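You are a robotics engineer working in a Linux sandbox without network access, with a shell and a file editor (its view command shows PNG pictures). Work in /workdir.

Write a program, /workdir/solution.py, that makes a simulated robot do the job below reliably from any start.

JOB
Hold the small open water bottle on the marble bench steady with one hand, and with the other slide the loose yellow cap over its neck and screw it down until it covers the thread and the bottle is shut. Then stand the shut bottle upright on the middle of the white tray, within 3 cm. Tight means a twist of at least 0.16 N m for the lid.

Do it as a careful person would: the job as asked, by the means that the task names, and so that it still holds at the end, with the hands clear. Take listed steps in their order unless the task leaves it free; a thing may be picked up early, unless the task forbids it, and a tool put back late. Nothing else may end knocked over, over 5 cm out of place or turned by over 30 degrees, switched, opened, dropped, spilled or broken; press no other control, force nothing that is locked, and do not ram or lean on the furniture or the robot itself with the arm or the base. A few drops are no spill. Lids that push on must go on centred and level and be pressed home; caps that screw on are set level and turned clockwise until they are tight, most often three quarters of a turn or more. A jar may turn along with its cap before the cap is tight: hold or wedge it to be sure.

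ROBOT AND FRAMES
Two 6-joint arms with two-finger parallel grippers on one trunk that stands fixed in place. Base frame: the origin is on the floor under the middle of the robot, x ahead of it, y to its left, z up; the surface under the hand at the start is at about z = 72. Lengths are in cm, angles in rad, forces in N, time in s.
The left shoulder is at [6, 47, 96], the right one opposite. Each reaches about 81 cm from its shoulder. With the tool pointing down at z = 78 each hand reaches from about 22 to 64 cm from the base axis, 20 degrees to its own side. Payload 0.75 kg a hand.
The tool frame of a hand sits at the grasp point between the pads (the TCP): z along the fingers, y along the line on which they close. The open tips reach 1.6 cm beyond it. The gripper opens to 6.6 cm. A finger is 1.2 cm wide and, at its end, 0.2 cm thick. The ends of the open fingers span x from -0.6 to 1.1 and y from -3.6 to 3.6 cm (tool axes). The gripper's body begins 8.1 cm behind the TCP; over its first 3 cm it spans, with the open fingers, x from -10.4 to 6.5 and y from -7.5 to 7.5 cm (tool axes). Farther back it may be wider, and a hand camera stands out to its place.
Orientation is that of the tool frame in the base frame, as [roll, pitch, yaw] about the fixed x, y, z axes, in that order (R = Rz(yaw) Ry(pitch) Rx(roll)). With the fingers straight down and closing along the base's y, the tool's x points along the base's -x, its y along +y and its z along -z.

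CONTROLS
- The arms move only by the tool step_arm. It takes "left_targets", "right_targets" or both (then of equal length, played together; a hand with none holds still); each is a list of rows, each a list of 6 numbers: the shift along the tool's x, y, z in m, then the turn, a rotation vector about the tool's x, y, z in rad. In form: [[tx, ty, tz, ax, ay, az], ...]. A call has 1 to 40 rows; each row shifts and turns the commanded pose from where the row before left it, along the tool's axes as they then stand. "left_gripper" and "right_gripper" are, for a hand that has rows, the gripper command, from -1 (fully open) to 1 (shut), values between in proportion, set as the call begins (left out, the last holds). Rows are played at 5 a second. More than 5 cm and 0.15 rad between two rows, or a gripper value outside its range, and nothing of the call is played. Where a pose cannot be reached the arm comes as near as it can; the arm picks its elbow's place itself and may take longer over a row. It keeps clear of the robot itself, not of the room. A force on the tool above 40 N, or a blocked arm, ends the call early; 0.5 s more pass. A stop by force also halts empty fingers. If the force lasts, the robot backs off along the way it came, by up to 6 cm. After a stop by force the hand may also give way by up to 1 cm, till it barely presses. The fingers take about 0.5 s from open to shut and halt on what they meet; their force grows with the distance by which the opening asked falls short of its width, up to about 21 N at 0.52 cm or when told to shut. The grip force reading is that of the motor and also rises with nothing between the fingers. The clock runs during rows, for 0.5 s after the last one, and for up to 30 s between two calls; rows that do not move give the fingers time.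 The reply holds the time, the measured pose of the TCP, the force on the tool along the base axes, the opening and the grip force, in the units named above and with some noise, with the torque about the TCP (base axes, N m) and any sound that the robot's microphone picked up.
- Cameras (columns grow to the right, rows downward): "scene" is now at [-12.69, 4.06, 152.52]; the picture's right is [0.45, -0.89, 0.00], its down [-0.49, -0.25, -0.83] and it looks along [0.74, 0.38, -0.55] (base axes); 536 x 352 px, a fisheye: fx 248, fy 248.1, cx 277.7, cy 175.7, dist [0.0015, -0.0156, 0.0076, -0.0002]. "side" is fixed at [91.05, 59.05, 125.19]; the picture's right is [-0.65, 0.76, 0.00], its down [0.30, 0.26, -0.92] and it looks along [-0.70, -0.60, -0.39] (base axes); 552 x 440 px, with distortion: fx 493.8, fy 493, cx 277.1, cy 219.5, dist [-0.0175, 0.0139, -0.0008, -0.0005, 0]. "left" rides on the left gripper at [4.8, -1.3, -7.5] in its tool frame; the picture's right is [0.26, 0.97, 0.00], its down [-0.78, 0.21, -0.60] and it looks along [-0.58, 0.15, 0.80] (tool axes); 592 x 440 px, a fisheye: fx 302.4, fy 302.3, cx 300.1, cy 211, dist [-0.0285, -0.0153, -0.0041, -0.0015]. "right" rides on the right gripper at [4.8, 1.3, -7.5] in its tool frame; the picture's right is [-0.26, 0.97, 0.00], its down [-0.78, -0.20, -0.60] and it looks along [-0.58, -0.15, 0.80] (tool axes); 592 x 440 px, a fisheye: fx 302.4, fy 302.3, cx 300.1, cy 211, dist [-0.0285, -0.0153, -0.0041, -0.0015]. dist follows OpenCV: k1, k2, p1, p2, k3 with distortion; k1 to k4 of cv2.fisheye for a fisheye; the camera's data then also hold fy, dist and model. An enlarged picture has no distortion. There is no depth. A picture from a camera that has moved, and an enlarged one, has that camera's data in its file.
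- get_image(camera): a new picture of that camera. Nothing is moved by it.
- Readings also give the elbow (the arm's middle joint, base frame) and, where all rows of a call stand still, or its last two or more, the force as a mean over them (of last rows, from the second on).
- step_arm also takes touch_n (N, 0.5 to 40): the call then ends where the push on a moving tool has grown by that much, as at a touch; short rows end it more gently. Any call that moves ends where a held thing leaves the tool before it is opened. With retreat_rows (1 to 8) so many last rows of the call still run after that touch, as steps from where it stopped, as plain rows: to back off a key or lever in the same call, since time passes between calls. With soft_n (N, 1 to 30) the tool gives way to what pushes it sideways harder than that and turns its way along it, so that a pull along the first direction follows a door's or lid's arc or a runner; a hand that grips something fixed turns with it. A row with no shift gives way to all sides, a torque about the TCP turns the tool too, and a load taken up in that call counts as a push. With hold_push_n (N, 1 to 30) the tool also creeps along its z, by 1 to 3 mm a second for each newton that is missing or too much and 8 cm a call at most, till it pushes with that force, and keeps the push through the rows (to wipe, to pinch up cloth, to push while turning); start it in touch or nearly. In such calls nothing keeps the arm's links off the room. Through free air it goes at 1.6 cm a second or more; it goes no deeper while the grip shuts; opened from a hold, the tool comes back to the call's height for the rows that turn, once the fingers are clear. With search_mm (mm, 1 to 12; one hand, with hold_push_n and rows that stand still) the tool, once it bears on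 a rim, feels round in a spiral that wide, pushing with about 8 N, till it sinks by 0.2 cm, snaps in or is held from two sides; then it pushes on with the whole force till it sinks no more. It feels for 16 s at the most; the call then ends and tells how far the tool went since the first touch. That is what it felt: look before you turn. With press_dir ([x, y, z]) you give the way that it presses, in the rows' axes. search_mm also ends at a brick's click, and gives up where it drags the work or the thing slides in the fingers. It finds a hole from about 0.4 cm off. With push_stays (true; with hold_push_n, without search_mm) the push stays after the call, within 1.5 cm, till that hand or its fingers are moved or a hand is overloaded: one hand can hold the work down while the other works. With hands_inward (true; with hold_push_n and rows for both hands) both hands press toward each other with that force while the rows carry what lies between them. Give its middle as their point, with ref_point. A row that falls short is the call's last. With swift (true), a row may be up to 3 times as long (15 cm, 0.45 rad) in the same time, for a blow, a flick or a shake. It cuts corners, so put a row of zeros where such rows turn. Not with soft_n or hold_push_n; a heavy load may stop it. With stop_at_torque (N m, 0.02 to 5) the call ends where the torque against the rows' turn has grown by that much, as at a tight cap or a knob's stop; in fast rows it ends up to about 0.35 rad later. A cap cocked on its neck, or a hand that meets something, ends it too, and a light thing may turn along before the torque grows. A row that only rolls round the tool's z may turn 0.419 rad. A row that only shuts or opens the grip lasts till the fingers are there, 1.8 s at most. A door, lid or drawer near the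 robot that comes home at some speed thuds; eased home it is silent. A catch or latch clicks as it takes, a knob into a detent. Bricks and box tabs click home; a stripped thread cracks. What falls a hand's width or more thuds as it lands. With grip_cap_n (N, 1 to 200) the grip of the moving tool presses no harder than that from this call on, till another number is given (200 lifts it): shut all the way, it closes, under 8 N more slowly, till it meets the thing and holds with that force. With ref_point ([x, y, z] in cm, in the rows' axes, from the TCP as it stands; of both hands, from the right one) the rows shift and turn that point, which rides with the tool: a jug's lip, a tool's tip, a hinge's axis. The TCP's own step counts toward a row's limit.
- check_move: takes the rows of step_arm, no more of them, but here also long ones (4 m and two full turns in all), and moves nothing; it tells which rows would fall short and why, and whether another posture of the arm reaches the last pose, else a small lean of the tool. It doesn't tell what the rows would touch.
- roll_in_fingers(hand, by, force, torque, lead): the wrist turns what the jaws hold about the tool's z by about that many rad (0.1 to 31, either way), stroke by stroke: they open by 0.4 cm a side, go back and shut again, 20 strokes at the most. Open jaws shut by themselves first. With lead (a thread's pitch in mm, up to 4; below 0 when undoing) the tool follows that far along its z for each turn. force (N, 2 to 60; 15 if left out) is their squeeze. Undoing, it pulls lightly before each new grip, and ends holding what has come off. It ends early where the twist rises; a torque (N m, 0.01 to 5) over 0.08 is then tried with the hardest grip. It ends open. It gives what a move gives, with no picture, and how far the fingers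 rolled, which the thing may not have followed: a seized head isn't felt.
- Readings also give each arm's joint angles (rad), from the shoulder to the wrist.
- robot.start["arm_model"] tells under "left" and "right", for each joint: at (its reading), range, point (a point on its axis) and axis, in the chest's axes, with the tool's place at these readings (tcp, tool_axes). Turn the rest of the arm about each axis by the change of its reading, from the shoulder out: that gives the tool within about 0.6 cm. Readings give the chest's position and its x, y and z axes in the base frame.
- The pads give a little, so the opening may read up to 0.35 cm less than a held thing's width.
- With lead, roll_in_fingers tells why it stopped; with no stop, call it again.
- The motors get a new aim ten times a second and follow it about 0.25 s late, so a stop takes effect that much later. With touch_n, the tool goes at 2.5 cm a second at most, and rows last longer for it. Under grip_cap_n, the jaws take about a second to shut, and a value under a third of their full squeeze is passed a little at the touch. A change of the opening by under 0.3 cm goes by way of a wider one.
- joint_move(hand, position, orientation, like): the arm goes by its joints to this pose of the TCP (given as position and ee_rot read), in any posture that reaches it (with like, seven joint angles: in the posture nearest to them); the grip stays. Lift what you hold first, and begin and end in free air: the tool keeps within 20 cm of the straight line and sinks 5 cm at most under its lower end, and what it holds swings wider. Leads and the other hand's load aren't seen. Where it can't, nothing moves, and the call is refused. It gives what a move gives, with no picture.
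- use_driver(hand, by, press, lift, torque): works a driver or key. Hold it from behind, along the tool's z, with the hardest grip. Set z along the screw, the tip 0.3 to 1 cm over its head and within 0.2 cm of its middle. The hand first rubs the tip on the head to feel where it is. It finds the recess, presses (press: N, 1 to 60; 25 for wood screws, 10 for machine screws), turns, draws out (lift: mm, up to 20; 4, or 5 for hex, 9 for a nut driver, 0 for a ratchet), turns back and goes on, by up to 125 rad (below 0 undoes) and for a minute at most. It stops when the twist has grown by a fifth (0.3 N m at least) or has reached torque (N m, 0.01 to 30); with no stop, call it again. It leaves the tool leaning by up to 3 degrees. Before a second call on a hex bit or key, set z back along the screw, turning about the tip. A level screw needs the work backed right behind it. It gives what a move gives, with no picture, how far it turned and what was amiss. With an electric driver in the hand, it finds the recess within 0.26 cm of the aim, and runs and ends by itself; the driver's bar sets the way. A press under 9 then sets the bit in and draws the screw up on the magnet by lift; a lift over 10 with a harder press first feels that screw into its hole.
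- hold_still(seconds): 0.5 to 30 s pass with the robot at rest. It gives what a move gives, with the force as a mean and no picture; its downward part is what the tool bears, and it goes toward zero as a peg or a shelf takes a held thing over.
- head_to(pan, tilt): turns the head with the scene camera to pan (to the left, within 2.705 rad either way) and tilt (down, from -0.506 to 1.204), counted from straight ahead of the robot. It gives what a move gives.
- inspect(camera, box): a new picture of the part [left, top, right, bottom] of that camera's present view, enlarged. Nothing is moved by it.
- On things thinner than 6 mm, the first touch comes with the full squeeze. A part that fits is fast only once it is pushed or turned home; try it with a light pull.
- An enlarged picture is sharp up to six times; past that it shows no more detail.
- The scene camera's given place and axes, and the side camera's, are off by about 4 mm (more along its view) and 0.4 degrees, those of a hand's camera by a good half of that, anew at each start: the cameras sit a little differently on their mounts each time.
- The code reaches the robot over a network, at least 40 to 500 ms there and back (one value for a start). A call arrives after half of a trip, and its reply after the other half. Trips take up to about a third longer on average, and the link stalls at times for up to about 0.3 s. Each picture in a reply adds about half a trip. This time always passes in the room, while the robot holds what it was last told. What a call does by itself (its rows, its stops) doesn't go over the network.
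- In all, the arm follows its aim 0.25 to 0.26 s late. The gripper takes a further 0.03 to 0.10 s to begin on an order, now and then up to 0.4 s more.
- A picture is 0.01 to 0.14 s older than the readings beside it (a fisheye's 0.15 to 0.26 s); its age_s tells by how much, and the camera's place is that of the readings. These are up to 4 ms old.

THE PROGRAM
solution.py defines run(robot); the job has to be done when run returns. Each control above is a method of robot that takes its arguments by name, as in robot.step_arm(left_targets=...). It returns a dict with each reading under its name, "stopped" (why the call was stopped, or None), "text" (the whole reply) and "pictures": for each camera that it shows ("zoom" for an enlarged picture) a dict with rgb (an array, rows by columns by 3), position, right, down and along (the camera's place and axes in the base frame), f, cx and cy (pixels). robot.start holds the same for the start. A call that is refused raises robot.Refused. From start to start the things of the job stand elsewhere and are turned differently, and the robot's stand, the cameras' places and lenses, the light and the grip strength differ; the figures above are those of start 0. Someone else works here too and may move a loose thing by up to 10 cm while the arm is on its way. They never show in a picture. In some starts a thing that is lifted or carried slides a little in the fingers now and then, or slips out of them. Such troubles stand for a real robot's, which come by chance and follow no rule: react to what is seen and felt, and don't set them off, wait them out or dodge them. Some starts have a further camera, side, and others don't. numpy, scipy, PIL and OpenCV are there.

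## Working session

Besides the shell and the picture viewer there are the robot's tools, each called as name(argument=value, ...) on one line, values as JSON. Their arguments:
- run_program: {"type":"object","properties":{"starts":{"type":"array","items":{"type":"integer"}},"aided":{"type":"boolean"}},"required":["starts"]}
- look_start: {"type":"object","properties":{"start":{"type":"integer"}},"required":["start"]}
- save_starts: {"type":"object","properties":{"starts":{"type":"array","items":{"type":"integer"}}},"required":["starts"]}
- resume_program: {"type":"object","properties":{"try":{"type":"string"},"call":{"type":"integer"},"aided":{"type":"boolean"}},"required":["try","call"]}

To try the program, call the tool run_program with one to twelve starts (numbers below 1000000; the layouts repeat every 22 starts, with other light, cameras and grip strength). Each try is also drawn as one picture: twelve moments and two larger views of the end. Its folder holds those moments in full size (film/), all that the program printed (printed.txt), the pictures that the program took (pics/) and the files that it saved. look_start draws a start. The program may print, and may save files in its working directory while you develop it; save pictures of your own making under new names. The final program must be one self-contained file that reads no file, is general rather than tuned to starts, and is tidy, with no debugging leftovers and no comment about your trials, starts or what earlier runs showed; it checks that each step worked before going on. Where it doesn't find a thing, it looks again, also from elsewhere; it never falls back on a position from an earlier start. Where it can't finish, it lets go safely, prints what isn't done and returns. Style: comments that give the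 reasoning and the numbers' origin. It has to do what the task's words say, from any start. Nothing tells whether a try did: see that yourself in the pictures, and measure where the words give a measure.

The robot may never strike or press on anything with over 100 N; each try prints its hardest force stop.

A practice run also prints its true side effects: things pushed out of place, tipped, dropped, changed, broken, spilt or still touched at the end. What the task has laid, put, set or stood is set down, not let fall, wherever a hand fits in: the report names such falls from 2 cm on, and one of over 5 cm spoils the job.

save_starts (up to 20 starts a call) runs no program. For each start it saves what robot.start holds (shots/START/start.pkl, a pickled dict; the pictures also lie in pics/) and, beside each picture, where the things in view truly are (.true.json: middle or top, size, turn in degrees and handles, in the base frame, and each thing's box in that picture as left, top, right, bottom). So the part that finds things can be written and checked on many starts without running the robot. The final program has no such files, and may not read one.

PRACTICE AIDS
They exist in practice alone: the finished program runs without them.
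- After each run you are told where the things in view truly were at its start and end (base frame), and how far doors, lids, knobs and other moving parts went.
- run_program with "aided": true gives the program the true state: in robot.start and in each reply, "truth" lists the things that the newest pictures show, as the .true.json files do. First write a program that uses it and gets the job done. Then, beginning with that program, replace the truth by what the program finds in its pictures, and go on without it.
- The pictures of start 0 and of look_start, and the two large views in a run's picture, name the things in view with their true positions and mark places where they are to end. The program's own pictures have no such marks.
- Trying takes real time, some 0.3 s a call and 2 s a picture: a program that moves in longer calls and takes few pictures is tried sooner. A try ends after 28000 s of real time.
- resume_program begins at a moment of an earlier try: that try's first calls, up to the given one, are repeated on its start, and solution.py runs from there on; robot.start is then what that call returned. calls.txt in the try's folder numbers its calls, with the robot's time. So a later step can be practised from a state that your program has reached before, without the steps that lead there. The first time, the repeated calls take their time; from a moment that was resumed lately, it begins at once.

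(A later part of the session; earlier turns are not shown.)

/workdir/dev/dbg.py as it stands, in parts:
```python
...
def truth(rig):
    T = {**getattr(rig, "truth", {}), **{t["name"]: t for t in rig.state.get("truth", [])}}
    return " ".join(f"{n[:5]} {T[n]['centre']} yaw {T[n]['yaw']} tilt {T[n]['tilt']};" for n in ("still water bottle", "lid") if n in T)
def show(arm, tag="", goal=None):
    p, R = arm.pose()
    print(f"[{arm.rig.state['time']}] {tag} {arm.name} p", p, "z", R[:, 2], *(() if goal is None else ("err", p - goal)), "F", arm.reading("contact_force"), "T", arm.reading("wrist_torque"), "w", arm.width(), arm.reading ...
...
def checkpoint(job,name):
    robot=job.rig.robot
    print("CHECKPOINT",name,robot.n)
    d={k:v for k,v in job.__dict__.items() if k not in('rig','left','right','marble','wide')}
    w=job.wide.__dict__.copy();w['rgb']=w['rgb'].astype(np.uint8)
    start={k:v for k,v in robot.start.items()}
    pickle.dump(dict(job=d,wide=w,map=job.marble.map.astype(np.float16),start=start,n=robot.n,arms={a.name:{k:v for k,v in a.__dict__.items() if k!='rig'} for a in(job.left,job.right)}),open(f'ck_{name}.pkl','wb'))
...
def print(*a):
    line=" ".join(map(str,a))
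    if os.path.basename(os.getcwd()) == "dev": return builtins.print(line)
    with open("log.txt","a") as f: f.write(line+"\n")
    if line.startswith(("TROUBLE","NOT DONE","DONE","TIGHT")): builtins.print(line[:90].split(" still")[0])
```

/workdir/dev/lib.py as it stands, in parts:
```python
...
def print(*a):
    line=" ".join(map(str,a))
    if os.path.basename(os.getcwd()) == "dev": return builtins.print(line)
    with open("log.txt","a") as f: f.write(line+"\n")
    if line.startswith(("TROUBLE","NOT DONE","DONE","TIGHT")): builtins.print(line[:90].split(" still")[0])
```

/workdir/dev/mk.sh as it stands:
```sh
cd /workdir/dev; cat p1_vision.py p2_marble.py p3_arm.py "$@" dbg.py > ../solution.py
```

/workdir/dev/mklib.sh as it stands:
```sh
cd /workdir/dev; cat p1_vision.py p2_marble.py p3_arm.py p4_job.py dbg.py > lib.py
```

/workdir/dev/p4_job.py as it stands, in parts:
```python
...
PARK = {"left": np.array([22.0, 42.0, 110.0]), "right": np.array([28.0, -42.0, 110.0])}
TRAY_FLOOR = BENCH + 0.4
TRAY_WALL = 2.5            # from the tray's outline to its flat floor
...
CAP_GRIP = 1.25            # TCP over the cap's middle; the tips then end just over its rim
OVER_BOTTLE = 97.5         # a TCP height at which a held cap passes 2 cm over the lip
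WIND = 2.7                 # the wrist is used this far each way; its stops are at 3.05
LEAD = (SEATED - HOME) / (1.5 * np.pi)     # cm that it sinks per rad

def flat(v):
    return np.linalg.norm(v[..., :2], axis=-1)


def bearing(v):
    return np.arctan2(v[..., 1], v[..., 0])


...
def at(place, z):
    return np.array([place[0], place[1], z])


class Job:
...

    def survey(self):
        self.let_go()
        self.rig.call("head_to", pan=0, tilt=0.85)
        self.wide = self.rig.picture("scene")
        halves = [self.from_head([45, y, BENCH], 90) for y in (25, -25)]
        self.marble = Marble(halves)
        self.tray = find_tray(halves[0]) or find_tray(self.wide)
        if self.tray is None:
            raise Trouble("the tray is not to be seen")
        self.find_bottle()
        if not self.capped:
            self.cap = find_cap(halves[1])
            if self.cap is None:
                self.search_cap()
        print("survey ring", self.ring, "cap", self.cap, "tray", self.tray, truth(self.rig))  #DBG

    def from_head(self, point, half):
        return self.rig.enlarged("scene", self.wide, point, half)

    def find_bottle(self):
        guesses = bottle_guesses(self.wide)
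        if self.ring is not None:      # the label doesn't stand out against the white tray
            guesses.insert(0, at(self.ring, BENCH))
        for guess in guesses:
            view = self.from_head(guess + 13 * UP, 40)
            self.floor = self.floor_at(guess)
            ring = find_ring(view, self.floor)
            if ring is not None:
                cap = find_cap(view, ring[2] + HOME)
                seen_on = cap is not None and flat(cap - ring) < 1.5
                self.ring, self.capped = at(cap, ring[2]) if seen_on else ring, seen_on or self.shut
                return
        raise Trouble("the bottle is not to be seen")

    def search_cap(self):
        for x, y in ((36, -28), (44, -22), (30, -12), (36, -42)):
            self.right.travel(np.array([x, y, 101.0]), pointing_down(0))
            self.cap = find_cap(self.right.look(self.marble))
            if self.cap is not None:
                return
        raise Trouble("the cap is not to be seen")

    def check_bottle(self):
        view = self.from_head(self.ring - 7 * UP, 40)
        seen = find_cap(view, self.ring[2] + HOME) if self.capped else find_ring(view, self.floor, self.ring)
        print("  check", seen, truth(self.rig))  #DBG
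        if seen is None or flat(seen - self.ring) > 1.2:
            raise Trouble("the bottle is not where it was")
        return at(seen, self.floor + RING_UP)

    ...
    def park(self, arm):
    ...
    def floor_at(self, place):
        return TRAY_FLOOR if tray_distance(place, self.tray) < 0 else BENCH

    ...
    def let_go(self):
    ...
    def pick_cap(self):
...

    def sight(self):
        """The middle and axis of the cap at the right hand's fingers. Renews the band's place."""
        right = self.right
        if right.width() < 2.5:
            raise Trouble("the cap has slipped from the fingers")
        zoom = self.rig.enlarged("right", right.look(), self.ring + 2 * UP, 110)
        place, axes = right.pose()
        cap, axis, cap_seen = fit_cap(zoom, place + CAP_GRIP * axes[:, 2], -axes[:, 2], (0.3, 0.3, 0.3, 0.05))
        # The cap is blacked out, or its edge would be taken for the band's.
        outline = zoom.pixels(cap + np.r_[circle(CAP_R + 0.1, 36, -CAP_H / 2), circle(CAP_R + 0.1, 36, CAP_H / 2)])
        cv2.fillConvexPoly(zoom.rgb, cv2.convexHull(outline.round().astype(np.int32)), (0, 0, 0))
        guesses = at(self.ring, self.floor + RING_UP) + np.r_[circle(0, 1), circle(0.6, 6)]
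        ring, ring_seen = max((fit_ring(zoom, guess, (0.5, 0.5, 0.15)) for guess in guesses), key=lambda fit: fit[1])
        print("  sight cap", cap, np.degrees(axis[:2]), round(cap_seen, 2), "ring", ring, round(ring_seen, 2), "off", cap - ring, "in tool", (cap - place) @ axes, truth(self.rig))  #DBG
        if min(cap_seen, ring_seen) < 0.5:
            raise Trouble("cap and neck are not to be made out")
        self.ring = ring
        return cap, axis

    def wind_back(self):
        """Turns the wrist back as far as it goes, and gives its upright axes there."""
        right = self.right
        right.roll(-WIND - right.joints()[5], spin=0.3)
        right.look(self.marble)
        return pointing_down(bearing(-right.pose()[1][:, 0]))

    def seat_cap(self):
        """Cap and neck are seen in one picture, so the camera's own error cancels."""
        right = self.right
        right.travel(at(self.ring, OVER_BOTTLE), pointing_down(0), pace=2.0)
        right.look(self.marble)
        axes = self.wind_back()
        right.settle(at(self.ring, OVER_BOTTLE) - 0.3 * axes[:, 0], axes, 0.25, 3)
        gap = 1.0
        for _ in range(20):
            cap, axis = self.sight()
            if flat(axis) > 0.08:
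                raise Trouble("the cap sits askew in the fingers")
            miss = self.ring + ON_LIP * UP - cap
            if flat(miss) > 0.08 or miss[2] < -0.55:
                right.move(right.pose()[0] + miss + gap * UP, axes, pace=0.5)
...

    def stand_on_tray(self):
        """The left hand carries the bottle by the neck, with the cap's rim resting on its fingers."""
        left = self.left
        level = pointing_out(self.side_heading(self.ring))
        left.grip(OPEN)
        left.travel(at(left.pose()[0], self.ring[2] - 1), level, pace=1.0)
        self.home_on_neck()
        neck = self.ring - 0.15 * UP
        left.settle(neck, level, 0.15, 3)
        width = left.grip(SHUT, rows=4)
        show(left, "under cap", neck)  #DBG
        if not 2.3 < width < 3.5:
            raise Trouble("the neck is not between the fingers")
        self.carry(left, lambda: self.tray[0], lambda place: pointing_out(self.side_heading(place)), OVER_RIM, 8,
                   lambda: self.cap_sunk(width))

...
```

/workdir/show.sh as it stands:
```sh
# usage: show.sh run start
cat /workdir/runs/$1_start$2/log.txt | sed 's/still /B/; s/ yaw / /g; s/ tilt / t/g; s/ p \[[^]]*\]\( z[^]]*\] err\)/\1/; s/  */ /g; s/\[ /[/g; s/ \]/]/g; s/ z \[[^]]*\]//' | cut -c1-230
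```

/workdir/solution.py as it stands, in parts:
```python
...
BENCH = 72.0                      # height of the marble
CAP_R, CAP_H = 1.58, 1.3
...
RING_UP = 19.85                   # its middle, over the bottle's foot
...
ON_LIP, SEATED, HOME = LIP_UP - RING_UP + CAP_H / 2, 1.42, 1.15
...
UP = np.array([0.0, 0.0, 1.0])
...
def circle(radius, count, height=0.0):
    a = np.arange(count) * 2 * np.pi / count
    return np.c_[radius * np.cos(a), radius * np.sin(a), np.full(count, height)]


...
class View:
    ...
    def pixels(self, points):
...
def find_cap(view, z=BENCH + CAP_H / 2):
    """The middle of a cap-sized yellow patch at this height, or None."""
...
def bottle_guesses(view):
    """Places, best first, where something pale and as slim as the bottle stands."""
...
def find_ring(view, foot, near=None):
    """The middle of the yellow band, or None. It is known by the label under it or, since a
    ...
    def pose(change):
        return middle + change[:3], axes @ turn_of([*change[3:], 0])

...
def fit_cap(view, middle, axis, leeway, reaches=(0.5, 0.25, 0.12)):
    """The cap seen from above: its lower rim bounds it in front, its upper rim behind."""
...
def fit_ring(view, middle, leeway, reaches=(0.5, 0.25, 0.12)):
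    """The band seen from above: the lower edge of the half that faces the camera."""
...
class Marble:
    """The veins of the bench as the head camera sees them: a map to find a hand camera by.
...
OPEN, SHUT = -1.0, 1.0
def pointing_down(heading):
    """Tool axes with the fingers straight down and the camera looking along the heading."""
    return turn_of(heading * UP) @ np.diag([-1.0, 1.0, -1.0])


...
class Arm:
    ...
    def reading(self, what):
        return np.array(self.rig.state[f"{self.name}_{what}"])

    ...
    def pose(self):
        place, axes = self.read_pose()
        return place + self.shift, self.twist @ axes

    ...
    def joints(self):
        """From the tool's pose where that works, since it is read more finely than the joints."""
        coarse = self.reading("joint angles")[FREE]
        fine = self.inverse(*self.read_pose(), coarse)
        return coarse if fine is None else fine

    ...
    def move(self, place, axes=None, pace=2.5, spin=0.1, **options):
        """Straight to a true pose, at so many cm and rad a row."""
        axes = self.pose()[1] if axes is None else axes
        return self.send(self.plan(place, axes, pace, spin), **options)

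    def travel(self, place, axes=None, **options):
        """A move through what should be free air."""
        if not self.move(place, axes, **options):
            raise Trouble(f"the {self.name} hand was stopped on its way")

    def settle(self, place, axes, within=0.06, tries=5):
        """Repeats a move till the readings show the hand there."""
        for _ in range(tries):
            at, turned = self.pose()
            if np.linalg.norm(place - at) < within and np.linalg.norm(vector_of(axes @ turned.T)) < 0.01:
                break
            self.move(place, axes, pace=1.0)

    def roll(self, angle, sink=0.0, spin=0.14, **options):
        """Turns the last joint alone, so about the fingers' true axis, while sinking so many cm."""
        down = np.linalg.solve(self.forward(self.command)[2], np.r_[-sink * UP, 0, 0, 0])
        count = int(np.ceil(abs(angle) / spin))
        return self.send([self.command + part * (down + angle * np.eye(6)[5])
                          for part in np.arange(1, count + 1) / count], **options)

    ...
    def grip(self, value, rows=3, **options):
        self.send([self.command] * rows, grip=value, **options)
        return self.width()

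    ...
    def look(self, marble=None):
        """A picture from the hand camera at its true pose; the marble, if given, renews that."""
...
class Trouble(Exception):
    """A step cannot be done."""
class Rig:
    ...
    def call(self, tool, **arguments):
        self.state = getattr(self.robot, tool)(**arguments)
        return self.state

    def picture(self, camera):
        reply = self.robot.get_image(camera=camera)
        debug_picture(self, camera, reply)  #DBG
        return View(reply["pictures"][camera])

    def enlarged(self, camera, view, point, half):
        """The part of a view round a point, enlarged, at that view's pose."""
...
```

```bash
cd /workdir; sh show.sh 028 20 | grep -v "look " | sed -n 30,75p; for s in 20 21 0 2 4 5 7 22 24 25 26; do sh show.sh 028 $s | grep -E "sight" | tail -1 | cut -c1-200; done
```

```text
[69.8] held left err [0.09 -0.01 -0.17] F [-5.1 8.6 11.3] T [0.47 0.23 -0.07] w 5.89 31.9 B[29.9, -4.4, 82.7] -161.0 t0; lid [39.0, -15.0, 72.6] -90.0 t0;
 check [30.57 -4.11 91.85] B[29.9, -4.4, 82.7] -161.0 t0; lid [39.0, -15.0, 72.6] -90.0 t0;
 cap [39.61 -14.5 72.65]
 cap [39.61 -14.48 72.65]
 cap [39.6 -14.5 72.65]
[85.2] at cap right err [-0.05 0.05 -0.14] F [7.3 7.5 -7.5] T [0.12 -0.12 -0.05] w 6.54 0.1 B[29.9, -4.5, 82.7] -161.0 t0; lid [39.0, -15.0, 72.6] -90.0 t0;
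[87.1] cap right err [-0.06 0.02 -0.1] F [6.6 8.4 -1.3] T [0.11 -0.12 -0.02] w 3.04 32.8 B[29.9, -4.5, 82.7] -161.0 t0; lid [39.0, -15.0, 72.7] -90.0 t0;
 sight cap [30.38 -4.13 95.61] [-0.31 0.23] 0.53 ring [30.15 -4.24 91.88] 0.77 off [0.22 0.11 3.74] in tool [0.17 -0.05 1.67] B[29.9, -4.5, 82.7] -161.0 t0; lid [29.8, -4.5, 95.1] 81.0 t2;
[101.0] align right p [29.98 -4.55 96.48] F [12.1 20.9 2.7] T [-0.42 0.15 0.04] w 3.04 32.9 B[29.9, -4.5, 82.7] -161.0 t0; lid [29.5, -4.8, 94.3] 81.0 t2;
 sight cap [30.15 -4.39 94.85] [-0.49 -0.15] 0.47 ring [30.21 -4.22 91.89] 0.83 off [-0.06 -0.17 2.97] in tool [0.22 -0.06 1.63] B[29.9, -4.5, 82.7] -161.0 t0; lid [29.5, -4.8, 94.3] 81.0 t2;
TROUBLE: cap and neck are not to be made out B[29.9, -4.5, 82.7] -161.0 t0; lid [29.5, -4.8, 94.3] 81.0 t2;
 swing left asked [0.19 -0.59 1.97 0.04 1.81 0.27] got [0.19 -0.56 0. 1.97 0.04 1.8 0.26] place [22.43 42.95 109.95] [22.75 42.9 109.6]
survey ring [30.74 -4.17 91.85] cap [39.79 -14.41 72.65] tray (array([41.5, 29. , 73.9]), np.float64(0.10471975511965978)) B[30.1, -4.5, 82.6] -160.0 t0; lid [39.0, -15.3, 74.7] -89.0 t3;
 swing left asked [0.76 -0.06 2.39 -0.83 -0.86 0.62] got [0.76 -0.05 0. 2.39 -0.82 -0.85 0.62] place [29.11 9.62 103.95] [29.35 9.72 103.89]
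 check [30.74 -4.21 91.85] B[30.1, -4.5, 82.6] -160.0 t0; lid [39.3, -14.8, 72.6] -88.0 t0;
 check [30.74 -4.21 91.85] B[30.1, -4.5, 82.6] -160.0 t0; lid [39.3, -14.8, 72.6] -88.0 t0;
 neck score 0.185 [0.11 0.98 -0.04]
 check [30.74 -4.17 91.85] B[30.1, -4.5, 82.6] -160.0 t0; lid [39.3, -14.8, 72.6] -88.0 t0;
 neck score 0.185 [0.04 -0.01 -0.03]
 check [30.74 -4.17 91.85] B[30.1, -4.5, 82.6] -160.0 t0; lid [39.3, -14.8, 72.6] -88.0 t0;
 neck score 0.214 [0. -0.04 -0.07]
 neck score 0.198 [0.08 -0.01 -0.02]
[154.3] body left err [0.17 -0.06 -0.11] F [-5.1 8.7 10.4] T [0.38 0.11 -0.04] w 6.6 0.1 B[30.1, -4.5, 82.6] -160.0 t0; lid [39.3, -14.8, 72.6] -88.0 t0;
[156.1] held left err [0.14 -0.1 -0.1] F [-3.5 3.6 8.3] T [0.5 0.11 0.21] w 5.86 32.9 B[30.1, -4.5, 82.7] -160.0 t0; lid [39.3, -14.8, 72.6] -88.0 t0;
 check [30.85 -4.22 91.85] B[30.1, -4.5, 82.7] -160.0 t0; lid [39.3, -14.8, 72.6] -88.0 t0;
 cap [39.87 -14.34 72.65]
 cap [39.85 -14.35 72.65]
 cap [39.87 -14.34 72.65]
[170.6] at cap right err [0.06 0.05 -0.08] F [-10.2 -11.8 3.6] T [0.37 -0.29 0.03] w 6.6 0.0 B[30.1, -4.5, 82.7] -160.0 t0; lid [39.3, -14.8, 72.6] -88.0 t0;
[172.4] cap right err [0.08 0.07 -0.07] F [-8.7 -9.9 3.9] T [0.24 -0.26 0.04] w 3.01 31.9 B[30.1, -4.5, 82.7] -160.0 t0; lid [39.3, -14.9, 72.7] -88.0 t0;
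 sight cap [30.8 -4.32 96.03] [0.07 -0.33] 0.84 ring [30.43 -4.17 91.89] 0.8 off [0.37 -0.15 4.14] in tool [0.24 -0.06 1.35] B[30.1, -4.5, 82.7] -160.0 t0; lid [30.3, -4.7, 95.8] 82.0 t1;
[185.5] align right p [30.27 -4.43 96.31] F [3.6 6.7 6.6] T [-0.33 0.32 -0.05] w 3.01 32.5 B[30.1, -4.5, 82.7] -160.0 t0; lid [29.9, -4.6, 94.7] 82.0 t1;
 sight cap [30.46 -4.28 95.01] [-0.17 -0.16] 0.86 ring [30.46 -4.19 91.89] 0.78 off [0.01 -0.08 3.13] in tool [0.25 -0.04 1.3] B[30.1, -4.5, 82.7] -160.0 t0; lid [29.9, -4.6, 94.7] 82.0 t1;
[187.3] align right p [30.25 -4.4 95.84] F [2. 5.6 5.9] T [-0.45 0.09 -0.01] w 3.01 32.9 B[30.1, -4.5, 82.7] -160.0 t0; lid [29.9, -4.5, 94.2] 82.0 t1;
 sight cap [30.44 -4.23 94.51] [-0.11 -0.61] 0.84 ring [30.44 -4.22 91.87] 0.75 off [-0. -0.02 2.64] in tool [0.25 -0.04 1.33] B[30.1, -4.5, 82.7] -160.0 t0; lid [29.9, -4.5, 94.2] 82.0 t1;
CHECKPOINT aligned 151
[190.1] seat right err [0.21 0.11 0.9] F [5.3 10.1 21.1] T [-0.52 0.21 -0.09] w 3.01 32.8 B[30.2, -4.5, 82.7] -160.0 t0; lid [30.1, -4.4, 93.9] 82.0 t1;
[192.1] seat right err [0.14 0.09 0.9] F [-4.1 -7.7 18.1] T [0.21 -0.45 0.03] w 3.01 32.8 B[30.2, -4.5, 82.7] -160.0 t0; lid [30.1, -4.4, 93.9] 82.0 t1;
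 sight cap [30.49 -4.17 94.21] [0.64 0.46] 0.89 ring [30.4 -4.28 91.89] 0.7 off [0.09 0.11 2.32] in tool [0.22 -0.06 1.32] B[30.1, -4.6, 82.7] -160.0 t0; lid [30.0, -4.5, 93.9] 82.0 t2;
[195.1] align right p [30.29 -4.5 94.91] F [11. 16.8 10.7] T [-0.24 0.36 0.06] w 3.04 32.5 B[30.0, -4.6, 82.7] -160.0 t1; lid [30.0, -4.7, 93.3] 82.0 t1;
 sight cap [30.46 -4.37 93.55] [0.42 0.47] 0.66 ring [30.27 -4.36 91.88] 0.65 off [0.19 -0.01 1.67] in tool [0.24 -0.03 1.36] B[30.0, -4.6, 82.7] -160.0 t1; lid [30.0, -4.7, 93.3] 82.0 t1;
[196.8] align right p [30.18 -4.56 94.91] F [10.8 16.4 2.2] T [0.13 -0.1 0.08] w 3.04 32.8 B[30.0, -4.6, 82.7] -160.0 t1; lid [29.9, -4.7, 93.3] 82.0 t1;
 sight cap [30.34 -4.4 93.57] [0.23 0.37] 0.64 ring [30.14 -4.39 91.87] 0.63 off [0.2 -0.01 1.7] in tool [0.24 -0.06 1.34] B[30.0, -4.6, 82.7] -160.0 t1; lid [29.9, -4.7, 93.3] 82.0 t1;
[198.5] align right p [30.01 -4.66 94.93] F [15. 24.1 0.9] T [-0.02 0.02 0.02] w 3.04 32.9 B[29.9, -4.7, 82.7] -160.0 t1; lid [29.7, -4.8, 93.3] 82.0 t1;
 sight cap [30.2 -4.5 93.56] [-0.06 0.29] 0.66 ring [30.01 -4.48 91.89] 0.63 off [0.18 -0.01 1.67] in tool [0.26 -0.06 1.37] B[29.9, -4.7, 82.7] -160.0 t1; lid [29.7, -4.8, 93.3] 82.0 t1;
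[200.3] align right p [29.74 -4.79 95.45] F [13.6 20.9 -2.] T [0.33 -0.34 -0.03] w 3.04 32.7 B[29.8, -4.7, 82.7] -161.0 t1; lid [29.4, -5.0, 93.9] 83.0 t2;
 sight cap [30.29 -4.27 93.22] [-0.79 -0.31] 0.77 ring [30.37 -4.42 91.86] 0.32 off [-0.07 0.15 1.37] in tool [0.13 0.65 1.24] B[29.8, -4.7, 82.7] -160.0 t0; lid [29.8, -4.7, 93.0] 172.0 t0;
 sight cap [36.21 -6.91 93.26] [-0.7 0.04] 0.8 ring [36.08 -6.9 91.85] 0.0 off [0.14 -0. 1.41] in tool [0.15 -0.03 1.25] B[35.8, -6.6, 82.7] -123.0 t0; lid [35.7, -6.6, 93.0] -166.0 t0;
 sight cap [35.13 -6.58 93.14] [-0.55 0.34] 0.76 ring [35.14 -6.74 91.85] 0.27 off [-0.01 0.15 1.28] in tool [0.11 -0.07 1.19] B[34.6, -7.0, 82.7] 86.0 t0; lid [34.5, -7.1, 93.0] -172.0 t0;
 sight cap [36.61 -6.52 92.91] [-0.6 0.2] 0.74 ring [36.64 -6.57 91.85] 0.38 off [-0.02 0.05 1.05] in tool [0.23 0.33 1.05] B[37.1, -6.3, 82.7] 113.0 t1; lid [37.0, -6.3, 93.0] -158.0 t1;
 sight cap [35.96 -5.53 92.95] [-0.02 0.27] 0.77 ring [35.91 -5.63 91.85] 0.28 off [0.04 0.1 1.1] in tool [0.06 -0.02 0.97] B[36.0, -5.9, 82.7] 170.0 t0; lid [36.0, -5.9, 93.0] -161.0 t0;
 sight cap [31.85 -6.27 92.81] [0.16 0.28] 0.76 ring [31.86 -6.3 91.86] 0.38 off [-0.01 0.03 0.96] in tool [-0.13 0.08 1.1] B[31.8, -5.6, 82.7] -34.0 t0; lid [31.8, -5.6, 93.0] -162.0 t0;
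 sight cap [41.97 -9.41 93.03] [0.04 0.66] 0.8 ring [42.17 -9.43 91.85] 0.0 off [-0.2 0.01 1.18] in tool [0.17 -0.07 1.4] B[40.9, -9.7, 82.7] -122.0 t0; lid [41.0, -9.6, 93.0] -151.0 t0;
 sight cap [35.59 -7.58 92.87] [-0.41 0.71] 0.76 ring [35.52 -7.59 91.85] 0.0 off [0.07 0.01 1.02] in tool [0.17 0.01 1.36] B[35.3, -6.8, 82.7] 86.0 t0; lid [35.3, -6.9, 93.0] -170.0 t0;
 sight cap [36.75 -6.6 92.81] [-0. 0.63] 0.76 ring [36.72 -6.7 91.85] 0.0 off [0.03 0.1 0.96] in tool [0.16 0.01 1.27] B[37.2, -6.6, 82.7] 111.0 t0; lid [37.2, -6.6, 93.0] -173.0 t0;
 sight cap [33.13 -4.98 92.98] [-0.56 -0.28] 0.77 ring [33.15 -5.16 91.85] 0.0 off [-0.02 0.18 1.13] in tool [0.17 0.21 1.13] B[33.3, -5.4, 82.7] 165.0 t0; lid [33.3, -5.4, 93.0] -174.0 t0;
 sight cap [37.72 -7.21 92.79] [-0.54 0.43] 0.77 ring [37.7 -7.23 91.85] 0.42 off [0.02 0.03 0.94] in tool [0.02 0.12 0.95] B[38.2, -6.1, 82.7] 167.0 t0; lid [38.1, -6.1, 93.0] -156.0 t0;
```

```bash
cd /workdir; python3 - <<'EOF'
import re,glob,numpy as np
def vec(s): return np.array([float(x) for x in s.split()])
rows=[]
for d in sorted(glob.glob('runs/02[678]_*')):
    L=open(d+'/log.txt').read().split('\n')
    pick=None;tool=None;lastsight=None
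    for l in L:
        m=re.search(r'\] cap right p \[([^\]]*)\]',l)
        if m: pick=vec(m[1]); tools=[]
        m=re.search(r'sight cap \[([^\]]*)\].*ring \[([^\]]*)\].*in tool \[([^\]]*)\]',l)
        if m and pick is not None: tools.append(vec(m[3])[2]); ring=vec(m[2])
        m=re.search(r'turned 2\.[34]\d .* right p \[([^\]]*)\].*lid \[([^\]]*)\]',l)
        if m:
            p=vec(m[1]); lid=vec(m[2].replace(',',' '))
            rows.append((p[2]-pick[2], p[2]-np.mean(tools[-3:]), p[2]-0.5*(np.mean(tools[-3:])+pick[2]-72.65), lid[2], np.mean(tools[-3:]), pick[2]-72.65))
            print(d,np.round(rows[-1],2)); break
R=np.array(rows); print(R.mean(0),R.std(0))
EOF
```

```text
runs/027_start11 [20.8  93.33 93.39 93.3   1.3   1.18]
runs/027_start12 [20.5  93.11 93.13 93.2   1.21  1.17]
runs/027_start13 [20.54 93.04 93.12 93.2   1.36  1.21]
runs/027_start14 [20.35 92.84 92.92 93.2   1.32  1.16]
runs/027_start15 [20.59 93.11 93.18 93.2   1.26  1.13]
runs/027_start16 [20.73 92.98 93.18 93.1   1.64  1.24]
runs/027_start17 [20.98 93.12 93.37 93.2   1.78  1.27]
runs/027_start18 [20.36 93.05 93.03 93.1   1.17  1.21]
runs/027_start19 [20.51 92.89 93.02 93.2   1.49  1.22]
runs/027_start20 [20.72 93.26 93.31 93.2   1.29  1.18]
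runs/028_start0 [20.51 93.07 93.11 93.2   1.31  1.22]
runs/028_start2 [20.62 93.22 93.24 93.2   1.44  1.39]
runs/028_start20 [20.98 93.46 93.55 93.2   1.35  1.18]
runs/028_start21 [20.88 93.49 93.51 93.2   1.36  1.32]
runs/028_start22 [20.45 93.03 93.07 93.2   1.5   1.43]
runs/028_start23 [20.45 92.95 93.03 93.2   1.38  1.23]
runs/028_start24 [20.43 93.   93.04 93.2   1.41  1.33]
runs/028_start25 [20.51 92.97 93.06 93.2   1.47  1.28]
runs/028_start26 [20.44 92.92 93.   93.2   1.2   1.03]
runs/028_start4 [20.39 92.97 93.   93.2   1.16  1.09]
runs/028_start5 [20.39 93.04 93.04 93.2   1.2   1.2 ]
runs/028_start7 [20.4  92.92 92.98 93.2   1.49  1.36]
[20.56954545 93.07863636 93.14909091 93.19545455  1.36954545  1.22863636] [0.19120378 0.17027506 0.17054038 0.03664663 0.15054881 0.09348288]
```

```bash
cd /workdir/dev; cp p4_job.py p4_v2.py; python3 - <<'EOF'
s=open('p4_job.py').read()
a=s.index('    def sight(self):'); b=s.index('    def stand_on_tray(self):')
new='''    def sight(self):
        """The middle of the held cap. Renews the band's place from the same picture, so the
        camera's own error cancels between the two."""
        right = self.right
        if right.width() < 2.5:
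            raise Trouble("the cap has slipped from the fingers")
        zoom = self.rig.enlarged("right", right.look(), self.ring + 2 * UP, 110)
        place, axes = right.pose()
        fits = [fit_cap(zoom, place + (CAP_GRIP + slid) * axes[:, 2], -axes[:, 2], (0.3, 0.3, 0.3, 0.05))
                for slid in (0, 0.5, 1.0)]
        cap, axis, cap_seen = max(fits, key=lambda fit: fit[2])
        # The cap is blacked out, or its edge would be taken for the band's.
        outline = zoom.pixels(cap + np.r_[circle(CAP_R + 0.1, 36, -CAP_H / 2), circle(CAP_R + 0.1, 36, CAP_H / 2)])
        cv2.fillConvexPoly(zoom.rgb, cv2.convexHull(outline.round().astype(np.int32)), (0, 0, 0))
        guesses = at(self.ring, self.floor + RING_UP) + np.r_[circle(0, 1), circle(0.6, 6)]
        ring, ring_seen = max((fit_ring(zoom, guess, (0.5, 0.5, 0.15)) for guess in guesses), key=lambda fit: fit[1])
        print("  sight cap", cap, np.degrees(axis[:2]), round(cap_seen, 2), "ring", ring, round(ring_seen, 2), "off", cap - ring, "in tool", (cap - place) @ axes, [round(f[2], 2) for f in fits], truth(self.rig))  #DBG
        if min(cap_seen, ring_seen) < 0.45:
            raise Trouble("cap and neck are not to be made out")
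        if flat(axis) > 0.08 or (cap - place) @ axes[:, 2] > CAP_GRIP + 0.6:
            raise Trouble("the cap has slid in the fingers")
        self.ring = ring
        return cap

    def wind(self, angle):
        """Goes over the bottle, turns the wrist to this angle and gives its upright axes there."""
        right = self.right
        right.travel(at(self.ring, OVER_BOTTLE), pointing_down(0), pace=2.0)
        right.look(self.marble)
        right.roll(angle - right.joints()[5], spin=0.3)
        right.look(self.marble)
        return pointing_down(bearing(-right.pose()[1][:, 0]))

    def line_up(self, axes):
        """Brings the cap just over the lip. Gives the TCP's place with the cap on the neck."""
        right = self.right
        right.settle(at(self.ring, OVER_BOTTLE) - 0.3 * axes[:, 0], axes, 0.25, 3)
        for step in range(8):
            cap = self.sight()
            miss = self.ring + ON_LIP * UP - cap
            if step == 7 or miss[2] > 0.3 or (flat(miss) < 0.08 and miss[2] > -0.55):
                return right.pose()[0] + miss - (ON_LIP - SEATED) * UP
            right.move(right.pose()[0] + miss + (0.35 if step else 1.0) * UP, axes, pace=0.5)
            show(right, "align")  #DBG

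    def push_on(self, seat, axes):
        """Lowers the cap till it bears. True if that is round the neck, not on the lip."""
        right = self.right
        for _ in range(2):
            right.move(seat - 0.15 * UP, axes, pace=0.2)
            show(right, "seat", seat)  #DBG
            high = right.pose()[0][2] - seat[2]
            if high < 0.2:
                right.move(at(seat, seat[2] + high - 0.3), axes, pace=0.2)
                show(right, "seat more", seat)  #DBG
            if high < 0.42:
                return True
        return False

    def turn_cap(self):
        """Turns the cap clockwise in one stroke. True if it ran its thread and then came tight."""
        right = self.right
        start, free, firm = right.joints()[5], [], 0
        while len(free) < 3:
            if not right.roll(LOOSE / 3, LOOSE / 3 * LEAD, 0.12, stop_at_torque=0.3):
                return False
            free.append(right.reading("wrist_torque")[2])
            show(right, f"turned {right.joints()[5] - start:.2f} L {self.left.reading('wrist_torque')[2]}")  #DBG
        if free[-1] > 0.25:
            return False
        friction, twist = min(np.median(free), 0.12), 0.0
        for _ in range(30):
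            angle, spin = (0.25, 0.085) if twist < 0.1 else (0.06, 0.03)
            angle = min(angle, 3.0 - right.joints()[5])
            if angle < 0.03:
                break
            right.roll(angle, angle * LEAD, spin)
            if right.width() < 2.7:
                raise Trouble("the cap has slipped from the fingers")
            twist = right.reading("wrist_torque")[2] - friction
            show(right, f"turned {right.joints()[5] - start:.2f} L {self.left.reading('wrist_torque')[2]}")  #DBG
            firm += twist > 0.21
            if twist > 0.33 or firm == 3:
                print("TIGHT after", round(right.joints()[5] - start, 2), "twist", twist)  #DBG
                return True
        return False

    def undo_cap(self):
        """Turns the cap back to the start of the stroke, which frees it from the thread."""
        right = self.right
        angle = -WIND - 0.1 - right.joints()[5]
        print("UNDO", angle)  #DBG
        right.roll(angle, angle * LEAD)
        self.capped, self.cap_in_hand = False, True
        return pointing_down(bearing(-right.pose()[1][:, 0]))

    def take_cap_off(self):
        """A cap that is found on the neck may sit crooked, so it is taken off and set anew."""
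        right = self.right
        axes = self.wind(WIND)
        for over in (2.0, 0.0):
            cap = find_cap(right.look(), self.floor + RING_UP + SEATED)
            if cap is None or flat(cap - self.ring) > 1.5:
                raise Trouble("the cap is not on the neck")
            right.settle(cap + (CAP_GRIP + over) * UP, axes, 0.12, 3)
        width = right.grip(SHUT, rows=4)
        show(right, "regrip", cap + CAP_GRIP * UP)  #DBG
        if not 2.7 < width < 3.3:
            raise Trouble("the cap is not between the fingers")
        return self.undo_cap()

    def screw_cap(self):
        right = self.right
        if self.capped:
            axes = self.take_cap_off()
        else:
            self.pick_cap()
            axes = self.wind(-WIND)
        for attempt in range(6):
            right.settle(at(right.pose()[0], OVER_BOTTLE), axes, 0.5, 2)
            seat = self.line_up(axes)
            if self.push_on(seat, axes) or attempt >= 2:
                self.capped, self.cap_in_hand = True, False
                checkpoint(self, 'seated')  #DBG
                if self.turn_cap():
                    self.shut = True
                    right.grip(OPEN)
                    self.park(right)
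                    return
                axes = self.undo_cap()
        raise Trouble("the cap does not catch the thread")

'''
s=s[:a]+new+s[b:]
s=s.replace('''LEAD = (SEATED''','''LOOSE = 3.6                # rad that the cap must run free; its thread is 4.7 long
LEAD = (SEATED''')

a=s.index('    def survey(self):'); b=s.index('    def check_bottle(self):')
new='''    def survey(self):
        self.let_go()
        self.rig.call("head_to", pan=0, tilt=0.85)
        self.wide = self.rig.picture("scene")
        left_half, right_half = (self.from_head([45, y, BENCH], 90) for y in (25, -25))
        self.marble = Marble([left_half, right_half])
        self.tray = self.search("tray", find_tray, [left_half, self.wide])
        guesses = bottle_guesses(self.wide)
        if self.ring is not None:      # the label doesn't stand out against the white tray
            guesses.insert(0, at(self.ring, BENCH))
        self.ring, on_neck = self.search("bottle", self.find_bottle, (self.from_head(guess + 13 * UP, 40) for guess in guesses))
        self.floor, self.capped = self.floor_at(self.ring), on_neck or self.shut
        if not self.capped:
            self.cap = self.search("cap", find_cap, [right_half, left_half])
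        print("survey ring", self.ring, "cap", self.cap, "tray", self.tray, truth(self.rig))  #DBG

    def from_head(self, point, half):
        return self.rig.enlarged("scene", self.wide, point, half)

    def search(self, name, finder, views):
        """Tries the head's views first, then the hand cameras from several places."""
        for view in views:
            found = finder(view)
            if found is not None and name not in FORCE:  #DBG
                return found  #DBG
            continue  #DBG
            if found is not None:
                return found
        for side, x, y in LOOKOUTS:
            arm = getattr(self.rig, side)
            arm.travel(np.array([x, y, 105.0]), pointing_down(0))
            found = finder(arm.look(self.marble))
            print("SEARCH", name, side, x, y, found)  #DBG
            self.park(arm)
            if found is not None:
                return found
        raise Trouble(f"the {name} is not to be seen")

    def find_bottle(self, view):
        """The band's middle and whether the cap is on the neck, or None."""
        ring = find_ring(view, BENCH)
        if ring is not None and self.floor_at(ring) > BENCH:
            ring = find_ring(view, TRAY_FLOOR)
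        if ring is None:
            return None
        cap = find_cap(view, ring[2] + HOME)
        on_neck = cap is not None and flat(cap - ring) < 1.5
        return (at(cap, ring[2]) if on_neck else ring), on_neck

'''
s=s[:a]+new+s[b:]
s=s.replace('''TRAY_FLOOR = BENCH''','''LOOKOUTS = [("right", 30, -25), ("left", 30, 20), ("right", 28, -5), ("right", 44, -25), ("left", 44, 25)]
FORCE = ()  #DBG
TRAY_FLOOR = BENCH''')
open('p4_job.py','w').write(s)
s=open('dbg.py').read()
s=s.replace('("TROUBLE","NOT DONE","DONE","TIGHT")','("TROUBLE","NOT DONE","DONE","TIGHT","UNDO","SEARCH")')
open('dbg.py','w').write(s)
EOF
sh mk.sh p4_job.py; python3 -c "import ast;ast.parse(open('/workdir/solution.py').read())"
```

```text
(no output)
```

run_program(starts=[20,23,27,28,29,30,31,32,33,34,35,36], aided=true)

```text
start 20: the program ran to its end; ended at 184 s after 141 calls; force stops 0; side effects: none; picture: runs/029_start20/film.png
truly, at the start (base frame, cm): still water bottle middle [32.1, -10.4, 82.6], turned -167.0 degrees; white tray middle [40.7, 28.4, 72.9], turned 5.0 degrees; lid middle [39.0, -15.0, 72.6], turned -90.0 degrees; flask lid middle [72.5, 4.1, 101.2], turned -87.0 degrees; steel flask middle [72.6, 2.6, 86.6], turned -87.0 degrees
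truly, at the end (base frame, cm): still water bottle middle [40.2, 28.6, 83.0], turned -122.0 degrees; white tray middle [40.7, 28.4, 72.9], turned 5.0 degrees; lid middle [40.2, 28.6, 93.4], turned -140.0 degrees
SEARCH cap right 30 -25 [ 39.54 -14.57  72.65]
TIGHT after 4.57 twist 0.29000000000000004
DONE

start 23: the program ran to its end; ended at 192 s after 146 calls; force stops 0; side effects: none; picture: runs/029_start23/film.png
truly, at the start (base frame, cm): still water bottle middle [52.4, -7.5, 82.6], turned -152.0 degrees; white tray middle [47.2, 25.3, 72.9], turned 90.0 degrees; lid middle [39.0, -20.0, 72.6], turned -90.0 degrees; flask lid middle [72.5, -0.9, 101.2], turned -87.0 degrees
truly, at the end (base frame, cm): still water bottle middle [46.7, 25.7, 83.0], turned -107.0 degrees; white tray middle [47.2, 25.3, 72.9], turned 90.0 degrees; lid middle [46.7, 25.7, 93.4], turned -120.0 degrees
TIGHT after 4.57 twist 0.26
DONE

start 27: the program ran to its end; ended at 147 s after 101 calls; force stops 0; side effects: none; picture: runs/029_start27/film.png
truly, at the start (base frame, cm): still water bottle middle [31.8, -5.5, 82.6], turned -34.0 degrees; white tray middle [40.3, 22.3, 72.9], turned 30.0 degrees; lid middle [39.0, -20.0, 72.6], turned -90.0 degrees; flask lid middle [72.5, -0.9, 101.2], turned -87.0 degrees
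truly, at the end (base frame, cm): still water bottle middle [40.1, 22.6, 83.0], turned -4.0 degrees; white tray middle [40.3, 22.3, 72.9], turned 30.0 degrees; lid middle [40.1, 22.6, 93.4], turned -135.0 degrees
TIGHT after 4.69 twist 0.33
DONE

start 28: the program ran to its end; ended at 176 s after 133 calls; force stops 0; side effects: none; picture: runs/029_start28/film.png
truly, at the start (base frame, cm): still water bottle middle [41.7, -12.6, 82.6], turned 176.0 degrees; white tray middle [35.8, 11.0, 72.9], turned -120.0 degrees; lid middle [39.0, -25.0, 72.6], turned -90.0 degrees; flask lid middle [72.5, -5.9, 101.2], turned -87.0 degrees; steel flask middle [72.6, -7.5, 86.6], turned -87.0 degrees
truly, at the end (base frame, cm): still water bottle middle [36.7, 10.7, 83.0], turned -178.0 degrees; white tray middle [35.8, 11.0, 72.9], turned -120.0 degrees; lid middle [36.7, 10.7, 93.4], turned -157.0 degrees
TIGHT after 4.57 twist 0.31000000000000005
DONE

start 29: the program ran to its end; ended at 545 s after 338 calls; force stops 0; side effects: water bottle/cap on the floor; picture: runs/029_start29/film.png
truly, at the start (base frame, cm): still water bottle middle [41.1, -9.4, 82.6], turned -122.0 degrees; white tray middle [44.9, 16.5, 72.9], turned -127.0 degrees; lid middle [39.0, -25.0, 72.6], turned -90.0 degrees; flask lid middle [72.5, -5.9, 101.2], turned -87.0 degrees; steel flask middle [72.6, -7.4, 86.6], turned -87.0 degrees
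truly, at the end (base frame, cm): still water bottle middle [41.3, -9.4, 82.6], turned -121.0 degrees; white tray middle [44.9, 16.5, 72.9], turned -127.0 degrees
TROUBLE: the cap has slipped from the fingers
SEARCH cap right 30 -25 None
SEARCH cap left 30 20 None
SEARCH cap right 28 -5 None
SEARCH cap right 44 -25 None
SEARCH cap left 44 25 None
TROUBLE: the cap is not to be seen
SEARCH cap right 30 -25 None
SEARCH cap left 30 20 None
SEARCH cap right 28 -5 None
SEARCH cap right 44 -25 None
SEARCH cap left 44 25 [66.62 46.12 72.65]
TROUBLE: the right hand cannot reach [67. 46. 98.]
SEARCH cap right 30 -25 None
SEARCH cap left 30 20 None
SEARCH cap right 28 -5 None
SEARCH cap right 44 -25 None
SEARCH cap left 44 25 [66.92 46.02 72.65]
TROUBLE: the right hand cannot reach [67. 46. 98.]
SEARCH cap right 30 -25 None
SEARCH cap left 30 20 None
SEARCH cap right 28 -5 None
SEARCH cap right 44 -25 None
SEARCH cap left 44 25 None
TROUBLE: the cap is not to be seen
SEARCH cap right 30 -25 None
SEARCH cap left 30 20 None
SEARCH cap right 28 -5 None
SEARCH cap right 44 -25 None
SEARCH cap left 44 25 None
TROUBLE: the cap is not to be seen
SEARCH cap right 30 -25 None
SEARCH cap left 30 20 [59.83 46.12 72.65]
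TROUBLE: the right hand cannot reach [60. 46. 98.]
SEARCH cap right 30 -25 None
SEARCH cap left 30 20 None
SEARCH cap right 28 -5 None
SEARCH cap right 44 -25 None
SEARCH cap left 44 25 None
TROUBLE: the cap is not to be seen
SEARCH cap right 30 -25 None
SEARCH cap left 30 20 None
SEARCH cap right 28 -5 None
SEARCH cap right 44 -25 None
SEARCH cap left 44 25 None
TROUBLE: the cap is not to be seen
SEARCH cap right 30 -25 None
SEARCH cap left 30 20 None
SEARCH cap right 28 -5 None
SEARCH cap right 44 -25 None
SEARCH cap left 44 25 None
TROUBLE: the cap is not to be seen
SEARCH cap right 30 -25 None
SEARCH cap left 30 20 None
SEARCH cap right 28 -5 None
SEARCH cap right 44 -25 None
SEARCH cap left 44 25 None
TROUBLE: the cap is not to be seen
SEARCH cap right 30 -25 None
SEARCH cap left 30 20 None
SEARCH cap right 28 -5 None
SEARCH cap right 44 -25 None
SEARCH cap left 44 25 None
TROUBLE: the cap is not to be seen
NOT DONE

start 30: the program ran to its end; ended at 191 s after 149 calls; force stops 0; side effects: none; picture: runs/029_start30/film.png
truly, at the start (base frame, cm): still water bottle middle [34.8, -19.0, 82.6], turned 133.0 degrees; white tray middle [40.3, 19.2, 72.9], turned -147.0 degrees; lid middle [44.0, -20.0, 72.6], turned -90.0 degrees
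truly, at the end (base frame, cm): still water bottle middle [41.2, 18.0, 83.0], turned 172.0 degrees; white tray middle [40.3, 19.2, 72.9], turned -147.0 degrees; lid middle [41.2, 18.0, 93.4], turned 171.0 degrees
truly, parts that move: top chest drawer slides from 0 (shut) to 343 (open) mm: 0 at the start, 0 to 0 on the way, 0 at the end; left low cupboard door turns from 0 (shut) to 108 (open) degrees: 0 at the start, 0 to 0 on the way, 0 at the end
SEARCH cap right 30 -25 [ 45.46 -20.62  72.65]
TIGHT after 4.73 twist 0.5
DONE

start 31: the program ran to its end; ended at 129 s after 99 calls; force stops 0; side effects: none; picture: runs/029_start31/film.png
truly, at the start (base frame, cm): still water bottle middle [41.4, -7.4, 82.6], turned 119.0 degrees; white tray middle [39.8, 16.4, 72.9], turned 98.0 degrees; lid middle [39.0, -25.0, 72.6], turned -90.0 degrees; flask lid middle [72.5, -5.9, 101.2], turned -87.0 degrees
truly, at the end (base frame, cm): still water bottle middle [39.6, 16.0, 83.0], turned 127.0 degrees; white tray middle [39.8, 16.4, 72.9], turned 98.0 degrees; lid middle [39.6, 16.0, 93.4], turned -151.0 degrees
TIGHT after 4.69 twist 0.29
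DONE

start 32: the program ran to its end; ended at 225 s after 171 calls; force stops 0; side effects: none; picture: runs/029_start32/film.png
truly, at the start (base frame, cm): still water bottle middle [47.7, -4.2, 82.6], turned 54.0 degrees; white tray middle [40.5, 34.1, 72.9], turned 20.0 degrees; lid middle [39.0, -20.0, 72.6], turned -90.0 degrees; flask lid middle [72.5, -0.9, 101.2], turned -87.0 degrees
truly, at the end (base frame, cm): still water bottle middle [40.7, 34.3, 83.0], turned 82.0 degrees; white tray middle [40.5, 34.1, 72.9], turned 20.0 degrees; lid middle [40.7, 34.3, 93.4], turned -148.0 degrees
TROUBLE: the bottle has slipped from the fingers
TIGHT after 4.69 twist 0.27
DONE

start 33: the program ran to its end; ended at 198 s after 136 calls; force stops 0; side effects: none; picture: runs/029_start33/film.png
truly, at the start (base frame, cm): still water bottle middle [41.7, -10.2, 82.6], turned 141.0 degrees; white tray middle [47.3, 15.4, 72.9], turned 1.0 degrees; lid middle [44.0, -20.0, 72.6], turned -90.0 degrees; flask lid middle [77.5, -0.9, 101.2], turned -87.0 degrees
truly, at the end (base frame, cm): still water bottle middle [47.5, 15.5, 83.0], turned 170.0 degrees; white tray middle [47.3, 15.4, 72.9], turned 1.0 degrees; lid middle [47.5, 15.5, 93.4], turned 176.0 degrees
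truly, parts that move: top chest drawer slides from 0 (shut) to 343 (open) mm: 0 at the start, 0 to 0 on the way, 0 at the end; left low cupboard door turns from 0 (shut) to 108 (open) degrees: 0 at the start, 0 to 0 on the way, 0 at the end
TIGHT after 5.18 twist 0.42000000000000004
DONE

start 34: the program ran to its end; ended at 226 s after 177 calls; force stops 0; side effects: none; picture: runs/029_start34/film.png
truly, at the start (base frame, cm): still water bottle middle [39.3, -10.0, 82.6], turned 106.0 degrees; white tray middle [43.1, 12.7, 72.9], turned 111.0 degrees; lid middle [39.0, -20.0, 72.6], turned -90.0 degrees; flask lid middle [72.5, -0.9, 101.2], turned -87.0 degrees
truly, at the end (base frame, cm): still water bottle middle [42.7, 12.2, 83.0], turned 158.0 degrees; white tray middle [43.1, 12.7, 72.9], turned 111.0 degrees; lid middle [42.7, 12.2, 93.4], turned -145.0 degrees
TIGHT after 4.7 twist 0.31
DONE

start 35: the program ran to its end; ended at 185 s after 154 calls; force stops 0; side effects: none; picture: runs/029_start35/film.png
truly, at the start (base frame, cm): still water bottle middle [56.5, -10.8, 82.6], turned -90.0 degrees; white tray middle [33.2, 16.0, 72.9], turned -79.0 degrees; lid middle [39.0, -25.0, 72.6], turned -90.0 degrees; flask lid middle [72.5, -5.9, 101.2], turned -87.0 degrees; steel flask middle [72.6, -7.5, 86.6], turned -87.0 degrees
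truly, at the end (base frame, cm): still water bottle middle [33.7, 15.6, 83.0], turned -83.0 degrees; white tray middle [33.2, 16.0, 72.9], turned -79.0 degrees; lid middle [33.7, 15.6, 93.4], turned -153.0 degrees
TIGHT after 4.7 twist 0.24
DONE

start 36: the program ran to its end; ended at 301 s after 230 calls; force stops 0; side effects: none; picture: runs/029_start36/film.png
truly, at the start (base frame, cm): still water bottle middle [51.1, -7.0, 82.6], turned 1.0 degrees; white tray middle [34.6, 16.5, 72.9], turned -46.0 degrees; lid middle [39.0, -15.0, 72.6], turned -90.0 degrees; flask lid middle [72.5, 4.1, 101.2], turned -87.0 degrees
truly, at the end (base frame, cm): still water bottle middle [35.4, 16.6, 83.0], turned 44.0 degrees; white tray middle [34.6, 16.5, 72.9], turned -46.0 degrees; lid middle [35.4, 16.6, 93.4], turned -165.0 degrees
TIGHT after 4.69 twist 0.3
DONE
```

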